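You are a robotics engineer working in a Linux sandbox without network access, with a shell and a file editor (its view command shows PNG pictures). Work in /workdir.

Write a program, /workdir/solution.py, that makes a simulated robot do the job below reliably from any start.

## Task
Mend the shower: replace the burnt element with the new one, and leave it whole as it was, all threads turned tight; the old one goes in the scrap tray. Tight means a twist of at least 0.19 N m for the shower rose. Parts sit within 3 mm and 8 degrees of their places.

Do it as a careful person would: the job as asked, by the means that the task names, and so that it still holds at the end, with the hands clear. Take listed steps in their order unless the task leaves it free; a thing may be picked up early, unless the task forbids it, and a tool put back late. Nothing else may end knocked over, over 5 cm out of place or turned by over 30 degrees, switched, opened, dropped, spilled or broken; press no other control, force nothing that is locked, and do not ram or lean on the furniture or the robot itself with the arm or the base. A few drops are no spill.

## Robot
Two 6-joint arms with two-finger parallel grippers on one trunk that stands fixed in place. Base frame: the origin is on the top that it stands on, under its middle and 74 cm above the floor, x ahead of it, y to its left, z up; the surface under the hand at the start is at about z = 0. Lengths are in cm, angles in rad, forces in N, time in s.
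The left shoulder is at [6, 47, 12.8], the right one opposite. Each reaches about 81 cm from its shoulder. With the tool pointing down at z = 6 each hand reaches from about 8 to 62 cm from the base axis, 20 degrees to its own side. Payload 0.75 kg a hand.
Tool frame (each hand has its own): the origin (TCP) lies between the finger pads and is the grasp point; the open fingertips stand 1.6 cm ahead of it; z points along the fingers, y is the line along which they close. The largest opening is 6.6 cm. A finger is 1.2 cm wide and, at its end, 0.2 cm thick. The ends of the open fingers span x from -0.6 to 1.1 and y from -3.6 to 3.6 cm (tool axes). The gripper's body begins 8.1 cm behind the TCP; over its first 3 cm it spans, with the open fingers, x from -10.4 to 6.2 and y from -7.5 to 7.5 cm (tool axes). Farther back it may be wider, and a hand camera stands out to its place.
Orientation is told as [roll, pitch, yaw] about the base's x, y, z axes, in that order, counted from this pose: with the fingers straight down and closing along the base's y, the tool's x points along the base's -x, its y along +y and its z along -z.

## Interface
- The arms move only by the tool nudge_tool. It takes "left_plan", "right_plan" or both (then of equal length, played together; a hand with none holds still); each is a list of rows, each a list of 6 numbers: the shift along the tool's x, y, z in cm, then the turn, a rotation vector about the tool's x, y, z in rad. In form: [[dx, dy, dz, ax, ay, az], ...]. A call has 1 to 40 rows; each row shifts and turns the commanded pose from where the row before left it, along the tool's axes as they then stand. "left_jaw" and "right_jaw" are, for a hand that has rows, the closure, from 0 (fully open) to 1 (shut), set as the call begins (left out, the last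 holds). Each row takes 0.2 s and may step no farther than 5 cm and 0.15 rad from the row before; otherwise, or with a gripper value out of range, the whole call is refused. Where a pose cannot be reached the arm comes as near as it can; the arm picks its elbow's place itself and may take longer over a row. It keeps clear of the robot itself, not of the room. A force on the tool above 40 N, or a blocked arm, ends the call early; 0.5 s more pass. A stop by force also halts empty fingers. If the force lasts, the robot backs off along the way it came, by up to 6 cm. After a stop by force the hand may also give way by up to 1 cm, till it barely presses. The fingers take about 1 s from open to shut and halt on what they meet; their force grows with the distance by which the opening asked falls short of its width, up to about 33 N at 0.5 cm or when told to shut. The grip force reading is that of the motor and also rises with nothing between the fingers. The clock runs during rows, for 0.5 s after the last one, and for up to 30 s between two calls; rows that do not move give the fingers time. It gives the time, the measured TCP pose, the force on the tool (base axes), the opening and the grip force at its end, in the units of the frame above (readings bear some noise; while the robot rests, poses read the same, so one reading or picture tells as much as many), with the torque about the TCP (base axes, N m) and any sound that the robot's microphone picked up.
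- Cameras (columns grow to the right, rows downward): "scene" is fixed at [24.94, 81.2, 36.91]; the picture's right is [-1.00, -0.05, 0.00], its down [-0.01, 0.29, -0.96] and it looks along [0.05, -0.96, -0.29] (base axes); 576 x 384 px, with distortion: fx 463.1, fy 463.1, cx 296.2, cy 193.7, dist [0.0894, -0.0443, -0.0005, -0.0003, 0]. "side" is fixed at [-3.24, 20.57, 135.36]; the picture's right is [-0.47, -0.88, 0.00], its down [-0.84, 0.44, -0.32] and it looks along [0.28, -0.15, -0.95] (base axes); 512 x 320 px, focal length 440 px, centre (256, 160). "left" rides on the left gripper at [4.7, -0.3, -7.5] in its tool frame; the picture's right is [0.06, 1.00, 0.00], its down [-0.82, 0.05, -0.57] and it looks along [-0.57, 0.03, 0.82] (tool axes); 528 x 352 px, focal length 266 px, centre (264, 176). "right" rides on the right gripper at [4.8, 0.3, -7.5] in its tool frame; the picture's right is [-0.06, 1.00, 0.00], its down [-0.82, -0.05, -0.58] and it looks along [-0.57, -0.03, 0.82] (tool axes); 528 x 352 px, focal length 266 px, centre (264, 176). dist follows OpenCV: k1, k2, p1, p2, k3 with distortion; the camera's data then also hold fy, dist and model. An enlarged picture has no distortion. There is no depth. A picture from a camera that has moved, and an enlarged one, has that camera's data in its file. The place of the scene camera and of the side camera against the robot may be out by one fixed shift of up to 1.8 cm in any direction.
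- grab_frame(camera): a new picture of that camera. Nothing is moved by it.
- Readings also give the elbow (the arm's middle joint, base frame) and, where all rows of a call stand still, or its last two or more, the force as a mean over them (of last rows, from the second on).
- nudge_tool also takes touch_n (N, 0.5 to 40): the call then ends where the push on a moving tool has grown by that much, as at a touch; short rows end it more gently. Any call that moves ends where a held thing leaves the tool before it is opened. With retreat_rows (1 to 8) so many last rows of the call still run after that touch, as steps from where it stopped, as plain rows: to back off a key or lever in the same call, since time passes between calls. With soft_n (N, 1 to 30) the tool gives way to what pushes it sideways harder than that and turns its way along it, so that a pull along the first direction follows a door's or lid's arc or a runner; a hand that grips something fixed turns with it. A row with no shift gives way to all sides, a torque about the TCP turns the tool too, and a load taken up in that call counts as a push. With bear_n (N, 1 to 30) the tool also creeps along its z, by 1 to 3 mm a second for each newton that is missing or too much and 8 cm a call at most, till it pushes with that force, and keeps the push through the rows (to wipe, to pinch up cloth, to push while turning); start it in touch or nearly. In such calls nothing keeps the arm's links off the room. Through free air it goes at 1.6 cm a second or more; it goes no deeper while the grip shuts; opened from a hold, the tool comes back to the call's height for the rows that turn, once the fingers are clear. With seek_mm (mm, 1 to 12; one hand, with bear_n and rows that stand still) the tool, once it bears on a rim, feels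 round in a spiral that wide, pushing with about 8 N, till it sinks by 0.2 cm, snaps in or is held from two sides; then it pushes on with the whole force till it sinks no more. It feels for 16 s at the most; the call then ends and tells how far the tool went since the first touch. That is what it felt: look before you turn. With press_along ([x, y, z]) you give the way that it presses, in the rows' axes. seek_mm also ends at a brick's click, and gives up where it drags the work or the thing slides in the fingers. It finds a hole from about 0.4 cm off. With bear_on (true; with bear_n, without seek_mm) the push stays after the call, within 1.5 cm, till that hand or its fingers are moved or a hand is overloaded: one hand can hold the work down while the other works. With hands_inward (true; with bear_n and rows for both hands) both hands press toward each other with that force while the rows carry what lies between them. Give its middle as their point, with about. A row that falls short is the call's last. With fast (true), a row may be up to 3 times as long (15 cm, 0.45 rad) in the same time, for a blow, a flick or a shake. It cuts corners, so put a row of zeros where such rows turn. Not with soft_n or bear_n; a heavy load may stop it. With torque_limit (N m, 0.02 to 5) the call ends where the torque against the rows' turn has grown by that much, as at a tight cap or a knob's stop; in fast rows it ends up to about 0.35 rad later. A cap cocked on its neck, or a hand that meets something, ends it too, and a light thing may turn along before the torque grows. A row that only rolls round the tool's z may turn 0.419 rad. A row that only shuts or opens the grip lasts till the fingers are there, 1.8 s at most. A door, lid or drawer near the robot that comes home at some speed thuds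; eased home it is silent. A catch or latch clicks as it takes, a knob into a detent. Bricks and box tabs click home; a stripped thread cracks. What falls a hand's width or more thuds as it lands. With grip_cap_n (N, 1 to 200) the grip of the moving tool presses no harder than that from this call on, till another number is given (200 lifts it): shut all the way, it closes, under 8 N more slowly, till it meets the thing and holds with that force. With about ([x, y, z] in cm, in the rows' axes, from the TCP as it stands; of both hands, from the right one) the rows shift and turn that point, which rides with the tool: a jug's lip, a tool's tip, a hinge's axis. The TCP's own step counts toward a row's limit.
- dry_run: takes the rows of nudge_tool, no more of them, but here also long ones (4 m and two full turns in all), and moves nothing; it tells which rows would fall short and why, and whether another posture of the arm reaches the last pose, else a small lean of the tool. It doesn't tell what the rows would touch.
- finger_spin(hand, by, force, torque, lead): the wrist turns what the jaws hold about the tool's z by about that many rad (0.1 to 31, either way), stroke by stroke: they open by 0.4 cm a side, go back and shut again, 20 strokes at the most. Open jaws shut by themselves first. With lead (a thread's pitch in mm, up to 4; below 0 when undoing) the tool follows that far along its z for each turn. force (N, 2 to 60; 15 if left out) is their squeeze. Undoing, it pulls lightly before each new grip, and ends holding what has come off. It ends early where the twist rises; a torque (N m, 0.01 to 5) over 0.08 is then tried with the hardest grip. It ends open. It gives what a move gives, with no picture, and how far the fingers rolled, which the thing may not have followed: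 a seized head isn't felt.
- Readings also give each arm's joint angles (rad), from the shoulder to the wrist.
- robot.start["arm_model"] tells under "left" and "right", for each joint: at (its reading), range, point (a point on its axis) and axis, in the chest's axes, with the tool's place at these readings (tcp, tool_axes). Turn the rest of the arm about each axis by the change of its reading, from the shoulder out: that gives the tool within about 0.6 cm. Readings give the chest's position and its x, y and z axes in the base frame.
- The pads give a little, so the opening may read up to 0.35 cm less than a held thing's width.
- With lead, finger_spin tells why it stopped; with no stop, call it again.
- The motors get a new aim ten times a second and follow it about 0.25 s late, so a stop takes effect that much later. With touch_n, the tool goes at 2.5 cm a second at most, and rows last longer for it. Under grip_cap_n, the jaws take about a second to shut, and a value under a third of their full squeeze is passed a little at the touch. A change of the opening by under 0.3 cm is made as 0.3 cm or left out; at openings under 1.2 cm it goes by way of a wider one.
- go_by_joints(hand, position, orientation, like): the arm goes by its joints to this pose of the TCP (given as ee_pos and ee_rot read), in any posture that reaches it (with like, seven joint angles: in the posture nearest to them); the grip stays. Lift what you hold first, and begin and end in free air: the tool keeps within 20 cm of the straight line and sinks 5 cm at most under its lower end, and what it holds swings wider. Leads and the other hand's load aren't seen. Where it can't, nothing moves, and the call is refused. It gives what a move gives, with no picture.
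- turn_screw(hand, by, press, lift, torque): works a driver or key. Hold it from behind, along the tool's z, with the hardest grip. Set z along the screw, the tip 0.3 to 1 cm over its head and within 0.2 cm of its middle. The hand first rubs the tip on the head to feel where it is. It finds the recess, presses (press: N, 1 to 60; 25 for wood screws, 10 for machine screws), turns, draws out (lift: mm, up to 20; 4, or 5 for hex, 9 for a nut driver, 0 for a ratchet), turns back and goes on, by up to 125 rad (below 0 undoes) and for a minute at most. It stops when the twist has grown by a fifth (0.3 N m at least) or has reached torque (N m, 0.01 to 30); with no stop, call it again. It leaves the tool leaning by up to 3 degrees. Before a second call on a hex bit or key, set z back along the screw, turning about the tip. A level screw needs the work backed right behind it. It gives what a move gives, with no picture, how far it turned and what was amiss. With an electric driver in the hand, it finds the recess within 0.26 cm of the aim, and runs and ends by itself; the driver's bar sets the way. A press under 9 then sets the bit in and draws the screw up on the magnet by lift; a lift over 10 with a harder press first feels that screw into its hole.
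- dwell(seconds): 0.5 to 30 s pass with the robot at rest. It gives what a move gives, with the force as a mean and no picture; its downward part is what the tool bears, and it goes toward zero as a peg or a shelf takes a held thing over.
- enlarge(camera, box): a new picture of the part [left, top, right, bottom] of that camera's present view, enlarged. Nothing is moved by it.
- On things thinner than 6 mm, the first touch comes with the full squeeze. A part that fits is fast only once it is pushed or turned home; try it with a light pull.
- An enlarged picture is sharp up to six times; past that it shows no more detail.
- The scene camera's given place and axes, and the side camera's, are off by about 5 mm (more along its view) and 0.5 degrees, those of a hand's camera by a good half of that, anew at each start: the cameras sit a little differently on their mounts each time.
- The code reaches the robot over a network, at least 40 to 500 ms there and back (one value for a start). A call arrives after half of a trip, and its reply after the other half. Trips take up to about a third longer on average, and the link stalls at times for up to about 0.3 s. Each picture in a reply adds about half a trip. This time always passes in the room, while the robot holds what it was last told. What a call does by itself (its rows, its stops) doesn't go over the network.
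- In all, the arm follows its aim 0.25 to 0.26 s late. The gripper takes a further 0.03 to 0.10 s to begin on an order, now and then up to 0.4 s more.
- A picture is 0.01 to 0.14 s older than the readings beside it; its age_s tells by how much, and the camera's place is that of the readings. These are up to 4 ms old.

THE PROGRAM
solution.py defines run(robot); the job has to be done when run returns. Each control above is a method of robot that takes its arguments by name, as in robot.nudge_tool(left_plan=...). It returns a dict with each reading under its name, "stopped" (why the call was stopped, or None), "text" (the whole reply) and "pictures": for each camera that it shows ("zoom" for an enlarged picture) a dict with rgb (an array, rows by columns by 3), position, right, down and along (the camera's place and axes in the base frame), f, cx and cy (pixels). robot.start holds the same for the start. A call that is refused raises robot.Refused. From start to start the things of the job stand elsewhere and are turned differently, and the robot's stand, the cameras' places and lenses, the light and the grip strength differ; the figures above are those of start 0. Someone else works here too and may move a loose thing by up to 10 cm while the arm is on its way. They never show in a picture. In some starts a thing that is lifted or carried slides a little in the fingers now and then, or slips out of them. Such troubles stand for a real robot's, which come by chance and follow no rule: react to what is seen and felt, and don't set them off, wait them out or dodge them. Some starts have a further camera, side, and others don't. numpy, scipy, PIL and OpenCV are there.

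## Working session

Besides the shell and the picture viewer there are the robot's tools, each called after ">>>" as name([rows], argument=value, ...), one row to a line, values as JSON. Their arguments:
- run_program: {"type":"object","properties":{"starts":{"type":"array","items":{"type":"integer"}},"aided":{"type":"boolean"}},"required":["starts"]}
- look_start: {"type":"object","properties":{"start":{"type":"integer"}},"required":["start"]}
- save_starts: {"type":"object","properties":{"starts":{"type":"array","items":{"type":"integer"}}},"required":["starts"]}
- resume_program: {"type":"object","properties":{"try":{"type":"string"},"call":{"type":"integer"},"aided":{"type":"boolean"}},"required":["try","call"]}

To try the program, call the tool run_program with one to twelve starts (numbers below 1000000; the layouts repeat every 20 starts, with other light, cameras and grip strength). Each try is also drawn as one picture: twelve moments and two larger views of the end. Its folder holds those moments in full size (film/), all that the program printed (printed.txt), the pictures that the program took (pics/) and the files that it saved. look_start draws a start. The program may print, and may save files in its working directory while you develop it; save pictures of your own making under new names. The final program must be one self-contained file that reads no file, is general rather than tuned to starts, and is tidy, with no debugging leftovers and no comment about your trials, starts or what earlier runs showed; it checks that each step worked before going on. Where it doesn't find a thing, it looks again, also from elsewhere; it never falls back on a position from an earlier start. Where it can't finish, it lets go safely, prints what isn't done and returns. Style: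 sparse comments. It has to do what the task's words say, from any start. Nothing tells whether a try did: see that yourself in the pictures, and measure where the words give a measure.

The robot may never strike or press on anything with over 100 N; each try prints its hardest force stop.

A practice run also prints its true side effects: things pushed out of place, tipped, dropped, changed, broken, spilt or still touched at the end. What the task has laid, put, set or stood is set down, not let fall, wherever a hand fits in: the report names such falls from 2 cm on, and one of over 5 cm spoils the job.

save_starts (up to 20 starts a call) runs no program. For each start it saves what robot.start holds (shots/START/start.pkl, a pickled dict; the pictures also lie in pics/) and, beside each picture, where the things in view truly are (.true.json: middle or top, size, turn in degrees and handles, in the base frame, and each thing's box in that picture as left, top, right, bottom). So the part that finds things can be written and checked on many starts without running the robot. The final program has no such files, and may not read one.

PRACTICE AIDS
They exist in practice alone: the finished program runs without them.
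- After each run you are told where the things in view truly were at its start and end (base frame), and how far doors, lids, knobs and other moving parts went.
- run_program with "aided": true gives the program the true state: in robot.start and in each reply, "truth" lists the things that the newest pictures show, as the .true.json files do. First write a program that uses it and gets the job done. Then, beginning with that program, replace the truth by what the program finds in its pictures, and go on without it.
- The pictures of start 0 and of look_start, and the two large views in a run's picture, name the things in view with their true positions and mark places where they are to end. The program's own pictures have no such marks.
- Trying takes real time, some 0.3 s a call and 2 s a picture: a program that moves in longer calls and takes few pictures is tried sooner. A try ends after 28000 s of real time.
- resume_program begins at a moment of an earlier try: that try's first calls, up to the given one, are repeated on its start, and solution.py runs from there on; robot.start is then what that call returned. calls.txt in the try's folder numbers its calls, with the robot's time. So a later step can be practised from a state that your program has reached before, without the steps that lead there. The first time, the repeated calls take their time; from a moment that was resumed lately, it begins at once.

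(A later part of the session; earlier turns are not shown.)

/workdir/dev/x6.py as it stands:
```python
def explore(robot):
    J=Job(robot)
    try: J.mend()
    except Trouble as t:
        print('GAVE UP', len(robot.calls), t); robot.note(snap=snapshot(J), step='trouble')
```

```bash
cd /workdir && wc -l src/*.py dev/*.py && cat build.sh
```

```text
   114 src/a_geom.py
   271 src/b_view.py
   138 src/c_shapes.py
    71 src/d_chain.py
    74 src/d_room.py
   321 src/e_arm.py
    61 src/f_things.py
   235 src/g_bench.py
   494 src/h_job.py
    12 dev/an1.py
    21 dev/an2.py
    15 dev/an3.py
    60 dev/base0.py
    14 dev/c1.py
    74 dev/ctl0.py
    32 dev/e1.py
    30 dev/e2.py
     6 dev/e3.py
    13 dev/e4.py
     7 dev/f1.py
    36 dev/f2.py
    41 dev/f3.py
    15 dev/g1.py
    61 dev/hooks.py
    11 dev/k1.py
    16 dev/k2.py
    19 dev/k3.py
    26 dev/kin.py
    70 dev/lib.py
    32 dev/logwrap.py
    21 dev/m1.py
    11 dev/mont.py
    29 dev/o1.py
    11 dev/replay.py
    29 dev/s1.py
    13 dev/s2.py
    15 dev/s3.py
     8 dev/s4.py
    38 dev/s5.py
    14 dev/s6.py
    33 dev/s7.py
    14 dev/show.py
    11 dev/t1.py
    10 dev/tr.py
    12 dev/tr2.py
    32 dev/x1.py
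    32 dev/x2.py
    80 dev/x3.py
    14 dev/x4.py
    35 dev/x5.py
     5 dev/x6.py
     8 dev/x7.py
  2865 total
#!/bin/sh
# dev build: ./build.sh [dev/x6.py]
cd /workdir; cat src/*.py dev/logwrap.py dev/hooks.py ${1:-dev/x6.py} > solution.py; python -m py_compile solution.py
```

```bash
cd /workdir && cat src/a_geom.py src/b_view.py src/c_shapes.py
```

```text
"""Mends an electric shower: swaps its burnt element for the new one.

Lengths are in cm. Poses are 4x4 matrices. The hand cameras find every part by
fitting its known outline to the picture.
"""
import itertools
import re

import cv2
import numpy as np
from scipy import ndimage
from scipy.optimize import least_squares
from scipy.spatial import cKDTree
from scipy.spatial.transform import Rotation

X, Y, Z = np.eye(3)
TOOL_DOWN = np.diag([-1.0, 1.0, -1.0])


class Trouble(Exception):
    """A step did not work."""


class Lost(Trouble):
    """A thing is not in the hand, or not where it was."""

    def __init__(self, thing):
        super().__init__(f'lost the {thing.name}')
        self.thing = thing


# ---------------------------------------------------------------- geometry

def rot(vector):
    return cv2.Rodrigues(np.asarray(vector, float).reshape(3))[0]


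def rotvec(matrix):
    return Rotation.from_matrix(matrix[:3, :3]).as_rotvec()


def frame(place=(0, 0, 0), axes=np.eye(3)):
    T = np.eye(4)
    T[:3, :3], T[:3, 3] = axes, place
    return T


def inv(T):
    return frame(-T[:3, :3].T @ T[:3, 3], T[:3, :3].T)


def apply(T, points):
    return np.asarray(points, float) @ T[:3, :3].T + T[:3, 3]


def twist(x):
    return frame(x[:3], rot(x[3:6]))


def untwist(T):
    return np.r_[T[:3, 3], rotvec(T)]


def nearest_rotation(matrix):
    u, _, v = np.linalg.svd(matrix)
    return u @ v


def offset(a, b):
    """Shift and turn, in the base's axes, from pose a to pose b."""
    return np.r_[b[:3, 3] - a[:3, 3], rotvec(b[:3, :3] @ a[:3, :3].T)]


def moved(T, by):
    return frame(T[:3, 3] + by[:3], rot(by[3:]) @ T[:3, :3])


def shifted(T, by):
    return frame(T[:3, 3] + by, T[:3, :3])


def unit(v):
    return v / np.maximum(np.linalg.norm(v, axis=-1, keepdims=True), 1e-9)


def length(v):
    return float(np.linalg.norm(v))


def wrap(angle, period=2 * np.pi):
    return (angle + period / 2) % period - period / 2


def heading(v):
    return float(np.arctan2(v[1], v[0]))


def level(angle):
    return np.array([np.cos(angle), np.sin(angle), 0.0])


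def angle_between(a, b):
    return float(np.arccos(np.clip(unit(a) @ unit(b), -1, 1)))


def turn_onto(a, b):
    """The smallest rotation that takes direction a to direction b."""
    return rot(unit(np.cross(a, b)) * angle_between(a, b))


def tool_axes(azimuth, lean=0.0, roll=0.0):
    """Fingers down, their tips swung by lean toward azimuth, then rolled."""
    return rot(Z * azimuth) @ rot(-Y * lean) @ TOOL_DOWN @ rot(Z * roll)


# ---------------------------------------------------------------- pictures

def camera_pose(picture):
    axes = np.array([picture[k] for k in ('right', 'down', 'along')]).T
    return frame(picture['position'], nearest_rotation(axes))


class View:
    """A picture and the pose of its camera (x right, y down, z along)."""

    def __init__(self, picture, pose=None):
        self.rgb = np.asarray(picture['rgb'])
        self.height, self.width = self.rgb.shape[:2]
        self.f = picture['f']
        self.centre = np.array([picture['cx'], picture['cy']]) - 0.5
        self.dist = picture.get('dist')
        self.pose = camera_pose(picture) if pose is None else pose
        self.hidden = np.zeros((self.height, self.width), bool)
        self.log = np.log(cv2.GaussianBlur(self.rgb.astype(np.float32), (0, 0), 0.8) + 15)
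        self._slopes = self._responses = None

    def project(self, points):
        p = apply(inv(self.pose), points)
        xy = p[..., :2] / np.maximum(p[..., 2:], 0.1)
        if self.dist is not None:
            r2 = np.minimum((xy ** 2).sum(-1, keepdims=True), 1)
            xy = xy * (1 + self.dist[0] * r2 + self.dist[1] * r2 ** 2)
        return self.centre + self.f * xy

    def rays(self, pixels):
        xy = (np.asarray(pixels, float) - self.centre) / self.f
        if self.dist is not None:
            r2 = (xy ** 2).sum(-1, keepdims=True)
            xy = xy / (1 + self.dist[0] * r2 + self.dist[1] * r2 ** 2)
        return unit(np.concatenate([xy, np.ones_like(xy[..., :1])], -1)) @ self.pose[:3, :3].T

    def on_plane(self, pixels, z):
        rays, eye = self.rays(pixels), self.pose[:3, 3]
        return eye + rays * (z - eye[2]) / np.minimum(rays[..., 2:], -0.02)

    def scale_at(self, point):
        """Pixels per cm at that point."""
        return self.f / max(apply(inv(self.pose), point)[2], 1.0)

    def shows(self, pixels, margin=2):
        u, v = np.rint(pixels[..., 0]).astype(int), np.rint(pixels[..., 1]).astype(int)
        inside = (u >= margin) & (u < self.width - margin) & (v >= margin) & (v < self.height - margin)
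        return inside & ~self.hidden[np.clip(v, 0, self.height - 1), np.clip(u, 0, self.width - 1)]

    def sample(self, image, pixels):
        grid = np.asarray(pixels, np.float32).reshape(-1, pixels.shape[-2], 2)
        out = cv2.remap(image, grid, None, cv2.INTER_LINEAR, borderMode=cv2.BORDER_REPLICATE)
        return out.reshape(pixels.shape[:-1] + image.shape[2:])

    def slopes(self):
        """Picture gradients of brightness and of two colour contrasts."""
        if self._slopes is None:
            r, g, b = cv2.split(self.log)
            soft = [cv2.GaussianBlur(c, (0, 0), 1.0) for c in (2 * (r - g), 1.2 * (r + g - 2 * b))]
            image = cv2.merge([(r + g + b) / 3] + soft)
            self._slopes = [cv2.Sobel(image, cv2.CV_32F, dx, 1 - dx, scale=0.125) for dx in (1, 0)]
        return self._slopes

    def responses(self):
        """Half-size, widened maps of edge strength: 16 signed directions, then 8 unsigned."""
        if self._responses is None:
            gx, gy = self.slopes()
            maps = [None] * 24
            for k in range(8):
                nx, ny, _ = level(k * np.pi / 8).astype(np.float32)
                across, along = gx * nx + gy * ny, gy * nx - gx * ny
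                strength = np.sqrt((across ** 2).sum(-1)) - 0.9 * np.sqrt((along ** 2).sum(-1))
                strength = np.maximum(strength, 0) * ~self.hidden
                strength /= strength + 0.02
                for index, keep in ((k, across[..., 0] > 0), (k + 8, across[..., 0] < 0), (k + 16, True)):
                    wide = cv2.dilate(strength * keep, np.ones((5, 5), np.uint8))
                    maps[index] = cv2.GaussianBlur(wide, (0, 0), 1.5)[::2, ::2]
            self._responses = maps
        return self._responses

    def tint(self):
        r, g, b = cv2.split(cv2.GaussianBlur(self.log, (0, 0), 1.0))
        return cv2.merge([r - g, b - g])

    def bare(self, table_tint):
        """The pixels that show the bare table: smooth patches of its tint, and their shaded rims."""
        steep, tint = np.sqrt(sum(g ** 2 for g in self.slopes()).sum(-1)), self.tint() - table_tint
        patches, count = ndimage.label((steep < 0.025) & ~self.hidden)
        sizes = np.bincount(patches.ravel(), minlength=count + 1)
        means = [np.bincount(patches.ravel(), tint[..., k].ravel()) / np.maximum(sizes, 1) for k in (0, 1)]
        table = (np.hypot(*means) < 0.09) & (sizes > 60) & (np.arange(count + 1) > 0)
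        apart = np.linalg.norm(tint, axis=-1)
        return ndimage.binary_dilation(table[patches] & (apart < 0.2), iterations=9,
                                       mask=(apart < 0.11) & (steep < 0.07) & ~self.hidden)

    def hide(self, points, grow=0):
        """Marks the convex outline of these points as covered."""
        mask = np.zeros(self.hidden.shape, np.uint8)
        hull = cv2.convexHull(np.clip(self.project(points), -9000, 9000).astype(np.int32))
        cv2.fillConvexPoly(mask, hull, 1)
        if grow:
            cv2.polylines(mask, [hull], True, 1, 2 * int(grow) + 1)
        self.hidden |= mask > 0


# ---------------------------------------------------------------- outline fitting
# An edge is an array of rows: point, tangent, direction toward its brighter side (or zeros).

def segment(a, b, count, bright=(0, 0, 0)):
    a, b = np.array(a, float), np.array(b, float)
    points = a + (np.arange(count)[:, None] + 0.5) / count * (b - a)
    return np.hstack([points, np.tile(np.r_[unit(b - a), bright], (count, 1))])


def ring(radius, z, count, bright=0, centre=(0, 0)):
    """bright is +1 where the outside is the brighter, -1 for the inside."""
    a = np.arange(count) * 2 * np.pi / count
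    out = np.c_[np.cos(a), np.sin(a), 0 * a]
    return np.hstack([out * radius + [*centre, z], np.cross(Z, out), out * bright])


def flanks(eye, low, high, count, bright=0, centre=(0, 0)):
    """The two outline edges of a cone from (radius, z) low to high, as seen from eye."""
    (r0, z0), (r1, z1) = low, high
    middle = np.array([*centre, 0.0])
    eye = eye - middle
    cosine = (r0 + (r1 - r0) / (z1 - z0) * (eye[2] - z0)) / max(length(eye[:2]), 1e-6)
    if abs(cosine) > 0.97:
        return np.zeros((0, 9))
    sides = [level(heading(eye) + s * np.arccos(cosine)) for s in (1, -1)]
    return np.vstack([segment(middle + d * r0 + Z * z0, middle + d * r1 + Z * z1, count, d * bright)
                      for d in sides])


def box_edges(eye, low, high, spacing, rounding=0.0, bright=0):
    """The edges of a box that face the eye; of a rounded box, only its outline."""
    edges, ends = [np.zeros((0, 9))], np.array([np.add(low, rounding), np.subtract(high, rounding)])
    facing = np.array([eye < ends[0], eye > ends[1]])
    for k in range(3):
        i, j = (k + 1) % 3, (k + 2) % 3
        for si, sj in ((0, 0), (0, 1), (1, 0), (1, 1)):
            faces = int(facing[si, i]) + int(facing[sj, j])
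            if faces == 1 or (faces == 2 and not rounding):
                a, b = ends.copy()
                a[i], a[j] = b[i], b[j] = ends[si, i], ends[sj, j]
                out = unit(np.cross(b - a, eye - a))
                out *= np.sign(out @ (a - ends.mean(0)))
                a, b = a + 0.04 * (b - a) + rounding * out, b - 0.04 * (b - a) + rounding * out
                edges.append(segment(a, b, max(2, int(length(b - a) / spacing)), out * bright))
    return np.vstack(edges)


def in_lathe(points, profile, centre=(0, 0)):
    """Whether points lie inside a solid of revolution given by (radius, z) pairs."""
    radii, heights = np.array(profile).T
    radius = np.hypot(points[..., 0] - centre[0], points[..., 1] - centre[1])
    return radius < np.interp(points[..., 2], heights, radii, left=0, right=0)


def in_box(points, low, high):
    return np.all((points > low) & (points < high), -1)


def unhidden(edges, eye, solid, reach):
    steps = 0.12 + reach * np.linspace(0, 1, 48) ** 1.5
    path = edges[:, None, :3] + unit(eye - edges[:, :3])[:, None] * steps[:, None]
    return edges[~solid(path).any(1)]


def outline(view, model, pose):
    """The model's visible edges with their pixels, normals and expected contrast signs."""
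    edges = model(apply(inv(pose), view.pose[:3, 3]))
    pixels = view.project(apply(pose, edges[:, :3]))
    along = view.project(apply(pose, edges[:, :3] + 0.01 * edges[:, 3:6])) - pixels
    normals = unit(along[:, ::-1] * [1, -1])
    toward = view.project(apply(pose, edges[:, :3] + 0.01 * edges[:, 6:9])) - pixels
    return edges, pixels, normals, np.sign((toward * normals).sum(1))


def contrast(view, pixels, normals, signs):
    """Edge strength across the normals; pixels has one row of places for each edge point."""
    gx, gy = (view.sample(g, pixels) for g in view.slopes())
    nx, ny = normals[:, 0, None, None], normals[:, 1, None, None]
    across, along = gx * nx + gy * ny, gy * nx - gx * ny
    strength = np.linalg.norm(across, axis=-1) - 0.7 * np.linalg.norm(along, axis=-1)
    wrong = across[..., 0] * signs[:, None] < 0
    return np.where(wrong | ~view.shows(pixels), 0, np.maximum(strength, 0))


def match_edges(view, model, pose, reach):
    """Looks for each visible edge point within reach pixels across the edge."""
    edges, pixels, normals, signs = outline(view, model, pose)
    seen = view.shows(pixels, 3)
    edges, pixels, normals, signs = edges[seen], pixels[seen], normals[seen], signs[seen]
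    if not len(edges):
        return edges, pixels, normals, np.zeros(0)
    steps = np.arange(-reach - 1, reach + 1.01, 0.5)
    c = contrast(view, pixels[:, None] + normals[:, None] * steps[:, None], normals, signs)
    before, here, after = c[:, :-2], c[:, 1:-1], c[:, 2:]
    merit = here / (here + 0.04) * np.exp(-0.5 * (steps[1:-1] / reach) ** 2)
    merit[(here < before) | (here < after)] = 0
    rows, best = np.arange(len(c)), merit.argmax(1)
    b, h, a = before[rows, best], here[rows, best], after[rows, best]
    offset = steps[1:-1][best] + 0.25 * np.clip((a - b) / np.maximum(2 * h - a - b, 1e-6), -1, 1)
    weights = np.where((merit[rows, best] > 0) & (h > 0.008), h / (h + 0.02), 0)
    return edges, pixels + normals * offset[:, None], normals, weights


class Fit:
    """A fitted pose, the share of its outline that the picture bears out, and how well it is fixed."""

    def __init__(self, pose, support=0.0, count=0, information=None):
        self.pose, self.support, self.count, self.information = pose, support, count, information


def fit_outline(view, model, pose, spread, reaches=(8, 5, 3, 2), prior=None):
    """Refines a pose on the picture's edges; spread is how far it may be from prior, in its own axes."""
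    prior = pose if prior is None else prior
    spread = np.asarray(spread, float)
    for reach in reaches:
        edges, found, normals, weights = match_edges(view, model, pose, reach)
        if np.count_nonzero(weights) < 10:
            return Fit(pose)
        for _ in range(4):
            def misses(x):
                return ((view.project(apply(pose @ twist(x), edges[:, :3])) - found) * normals).sum(1)
            miss = misses(np.zeros(6))
            slope = np.array([misses(step) - miss for step in np.eye(6) * 1e-4]).T * 1e4
            w = 0.5 * weights / (1 + (miss / (0.35 * reach)) ** 2) ** 2
            normal = slope.T @ (slope * w[:, None]) + np.diag(spread ** -2)
            pull = slope.T @ (w * miss) + untwist(inv(prior) @ pose) / spread ** 2
            pose = pose @ twist(-np.linalg.solve(normal, pull))
    edges, found, normals, weights = match_edges(view, model, pose, 2)
    if len(edges) < 10:
        return Fit(pose)
    miss = ((view.project(apply(pose, edges[:, :3])) - found) * normals).sum(1)
    return Fit(pose, float(np.mean((weights > 0.4) & (abs(miss) < 1.3))), len(edges), normal)


def search_outline(view, model, poses, reach, keep=3):
    """Slides each pose across the picture by up to reach cm; gives the best placings."""
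    maps, results = view.responses(), []
    height, width = maps[0].shape
    for pose in poses:
        _, pixels, normals, signs = outline(view, model, pose)
        if len(pixels) < 10:
            continue
        span = int(min(reach * view.scale_at(pose[:3, 3]) / 2, 90)) + 1
        facing = normals * np.where(signs == 0, 1, signs)[:, None]
        kinds = np.rint(np.arctan2(facing[:, 1], facing[:, 0]) * 8 / np.pi).astype(int) % 16
        kinds = np.where(signs == 0, 16 + kinds % 8, kinds)
        score = np.zeros((2 * span + 1, 2 * span + 1), np.float32)
        corners = np.rint(np.clip(pixels, -9000, 9000) / 2).astype(int) - span
        for (u, v), kind in zip(corners, kinds):
            u0, u1 = max(u, 0), min(u + 2 * span + 1, width)
            v0, v1 = max(v, 0), min(v + 2 * span + 1, height)
            if u0 < u1 and v0 < v1:
                score[v0 - v:v1 - v, u0 - u:u1 - u] += maps[kind][v0:v1, u0:u1]
        move = 2.0 * (np.array(np.unravel_index(score.argmax(), score.shape))[::-1] - span)
        eye, spot = view.pose[:3, 3], view.project(pose[:3, 3])
        swing = turn_onto(view.rays(spot), view.rays(spot + move))
        results.append((score.max() / len(pixels), frame(eye + swing @ (pose[:3, 3] - eye), pose[:3, :3])))
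    return [pose for _, pose in sorted(results, key=lambda r: -r[0])[:keep]]


def locate(view, model, poses, reach, spread, keep=4, prior=None):
    """The best fit of the model within reach of any of these poses."""
    fits = [fit_outline(view, model, pose, spread, (12, 8, 5, 3, 2), prior)
            for pose in search_outline(view, model, poses, reach, keep)]
    return max(fits, key=lambda fit: fit.support * fit.count ** 0.2, default=Fit(np.eye(4)))


# ---------------------------------------------------------------- the fingers (tool frame)

def finger_corners(opening, side):
    """Upper and lower corner of the tip, and far points on the lower and the outer edge."""
    corners = np.array([[0.6, 0, 1.6], [0.6, 0.17, 1.6], [-0.384, 0, 1.6],
                        [-1.879, 0.416, -2.5], [1.132, 1.474, -1.2]])
    return (corners + Y * opening / 2) * [1, side, 1]


def fingers_model(opening):
    def edges(eye):
        parts = []
        for side in (1, -1):
            top, outer, low, low_far, outer_far = finger_corners(opening, side)
            parts += [segment(0.88 * top + 0.12 * low, 0.88 * low + 0.12 * top, 12, -side * Y),
                      segment(0.96 * low + 0.04 * low_far, low_far, 24, -side * Y),
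                      segment(0.95 * outer + 0.05 * outer_far, outer_far, 24, X + 0.3 * Z)]
        return np.vstack(parts)
    return edges


def hide_fingers(view, tool, opening):
    for side in (1, -1):
        top, outer, low, low_far, outer_far = finger_corners(opening, side)
        wedge = [top, outer, low, low + 1.5 * (low_far - low), outer + 2.2 * (outer_far - outer)]
        root = [(x, side * (opening / 2 + y), -4.6) for x in (-2.55, 2.7) for y in (1.0, 8)]
        for points in (wedge, root):
            view.hide(apply(tool, points), grow=2 + view.f / 200)


# ---------------------------------------------------------------- the shower (frame: under its axis, x along the pipe)

BOARD = np.array([[-6.17, -7.44, 0.31], [13.38, 7.44, 2.03]])
PIPE = frame((0, 0, 5.13), rot(Y * np.pi / 2))
PIPE_RADIUS, PIPE_END = 1.08, 13.5
BODY = [(3.5, 1.8), (4.97, 4.5), (4.97, 7.4)]
SEAT = 7.5
ROSE = [(5.04, 0.0), (5.04, 1.49), (2.74, 5.17), (2.74, 7.2)]
NECK_OUTER, NECK_INNER, NECK_TOP, FLOOR = 4.59, 4.21, 8.68, 7.6
PEDESTAL, PEDESTAL_TOP = 1.78, 8.78
HOLE_RADIUS, PIN_SPACING, PIN_RADIUS, PIN_LENGTH = 0.24, 0.75, 0.18, 0.89
FOOT = np.array([[-0.55, -1.29, 0.0], [0.55, 1.29, 0.61]])
CORE = [(0.65, 0.5), (0.65, 0.95), (0.9, 1.0), (0.9, 3.65), (0.97, 3.7), (0.97, 4.47)]
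TRAY, TRAY_FLOOR = np.array([[-5.0, -6.5, 0.0], [5.0, 6.5, 3.0]]), 0.4
CUP = [(2.1, 0.0), (2.1, 6.29), (1.95, 6.45)]


def placed(edges, pose):
    R = pose[:3, :3].T
    return np.hstack([apply(pose, edges[:, :3]), edges[:, 3:6] @ R, edges[:, 6:] @ R])


def slim(profile, by=0.04):
    return [(r - by, min(z, profile[-1][1] - by)) for r, z in profile]


class Shape:
    """edges(eye) gives the candidate edges, inside(points) tells what hides them."""

    def __init__(self, edges, inside, size):
        self.edges, self.inside, self.size = edges, inside, size

    def __call__(self, eye):
        return unhidden(self.edges(eye), eye, self.inside, self.size)

    def at(self, pose):
        back = inv(pose)
        return Shape(lambda eye: placed(self.edges(apply(back, eye)), pose),
                     lambda points: self.inside(apply(back, points)), self.size)

    def blank(self):
        """The shape as a mere cover, with no edges of its own."""
        return Shape(lambda eye: np.zeros((0, 9)), self.inside, self.size)

    def __add__(self, other):
        return Shape(lambda eye: np.vstack([self.edges(eye), other.edges(eye)]),
                     lambda points: self.inside(points) | other.inside(points), max(self.size, other.size))


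def base_edges(eye):
    return np.vstack([box_edges(eye, *BOARD, 1.0),
                      placed(flanks(apply(inv(PIPE), eye), (PIPE_RADIUS, 5.5), (PIPE_RADIUS, PIPE_END), 10, -1), PIPE),
                      flanks(eye, (5.01, 4.5), (5.01, 7.2), 5, -1)])


def in_base(points):
    pipe = [(PIPE_RADIUS - 0.05, 0), (PIPE_RADIUS - 0.05, PIPE_END)]
    return (in_box(points, BOARD[0] + 0.05, BOARD[1] - 0.05) | in_lathe(points, BODY)
            | in_lathe(apply(inv(PIPE), points), pipe))


def rose_edges(eye):
    skirt, shoulder, neck, top = ROSE
    return np.vstack([ring(*shoulder, 48), ring(*neck, 32), ring(*top, 40), flanks(eye, shoulder, neck, 10, -1),
                      flanks(eye, (neck[0], neck[1] + 0.2), (top[0], top[1] - 0.3), 6),
                      flanks(eye, skirt, shoulder, 4, -1)])


def socket_edges(eye):
    holes = [ring(HOLE_RADIUS, PEDESTAL_TOP, 12, 1, (0, side * PIN_SPACING)) for side in (1, -1)]
    return np.vstack([ring(NECK_OUTER, NECK_TOP, 48, -1), ring(NECK_INNER, NECK_TOP, 72, 1),
                      ring(PEDESTAL, NECK_TOP, 24, -1), ring(PEDESTAL, FLOOR, 16, 1)] + holes)


def in_socket(points):
    radius, z = np.hypot(points[..., 0], points[..., 1]), points[..., 2]
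    wall = (radius > NECK_INNER + 0.04) & (radius < NECK_OUTER - 0.04) & (z < NECK_TOP - 0.04)
    return (z > 7) & (wall | (radius < PEDESTAL - 0.04) & (z < NECK_TOP - 0.04))


def cup_edges(eye):
    foot, shoulder, top = CUP
    return np.vstack([ring(*foot, 48), ring(*shoulder, 40), flanks(eye, foot, shoulder, 20)])


def element_edges(eye):
    low, high = CORE[-2:]
    edges = [box_edges(eye, *FOOT, 0.17, 0.12), flanks(eye, (low[0], low[1] + 0.1), (high[0], high[1] - 0.1), 6),
             ring(*low, 24), ring(high[0] - 0.03, high[1], 24)]
    for pin in ((0, PIN_SPACING), (0, -PIN_SPACING)):
        edges += [flanks(eye, (PIN_RADIUS, 0.15 - PIN_LENGTH), (PIN_RADIUS, -0.08), 6, 0, pin),
                  ring(0.1, -PIN_LENGTH, 6, 0, pin)]
    return np.vstack(edges)


def in_element(points):
    pin = [(PIN_RADIUS - 0.03, 0.08 - PIN_LENGTH), (PIN_RADIUS - 0.03, 0)]
    return (in_box(points, FOOT[0] + 0.08, FOOT[1] - 0.08) | in_lathe(points, slim(CORE))
            | in_lathe(points, pin, (0, PIN_SPACING)) | in_lathe(points, pin, (0, -PIN_SPACING)))


BASE_SHAPE = Shape(base_edges, in_base, 14) + Shape(socket_edges, in_socket, 10)
ROSE_SHAPE = Shape(rose_edges, lambda points: in_lathe(points, slim(ROSE)), 12)
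CUP_SHAPE = Shape(cup_edges, lambda points: in_lathe(points, slim(CUP)), 8)
ELEMENT_SHAPE = Shape(element_edges, in_element, 4)
TRAY_SHAPE = Shape(lambda eye: box_edges(eye, *TRAY, 0.4, 0.2), lambda points: in_box(points, 0, 0), 1)
```

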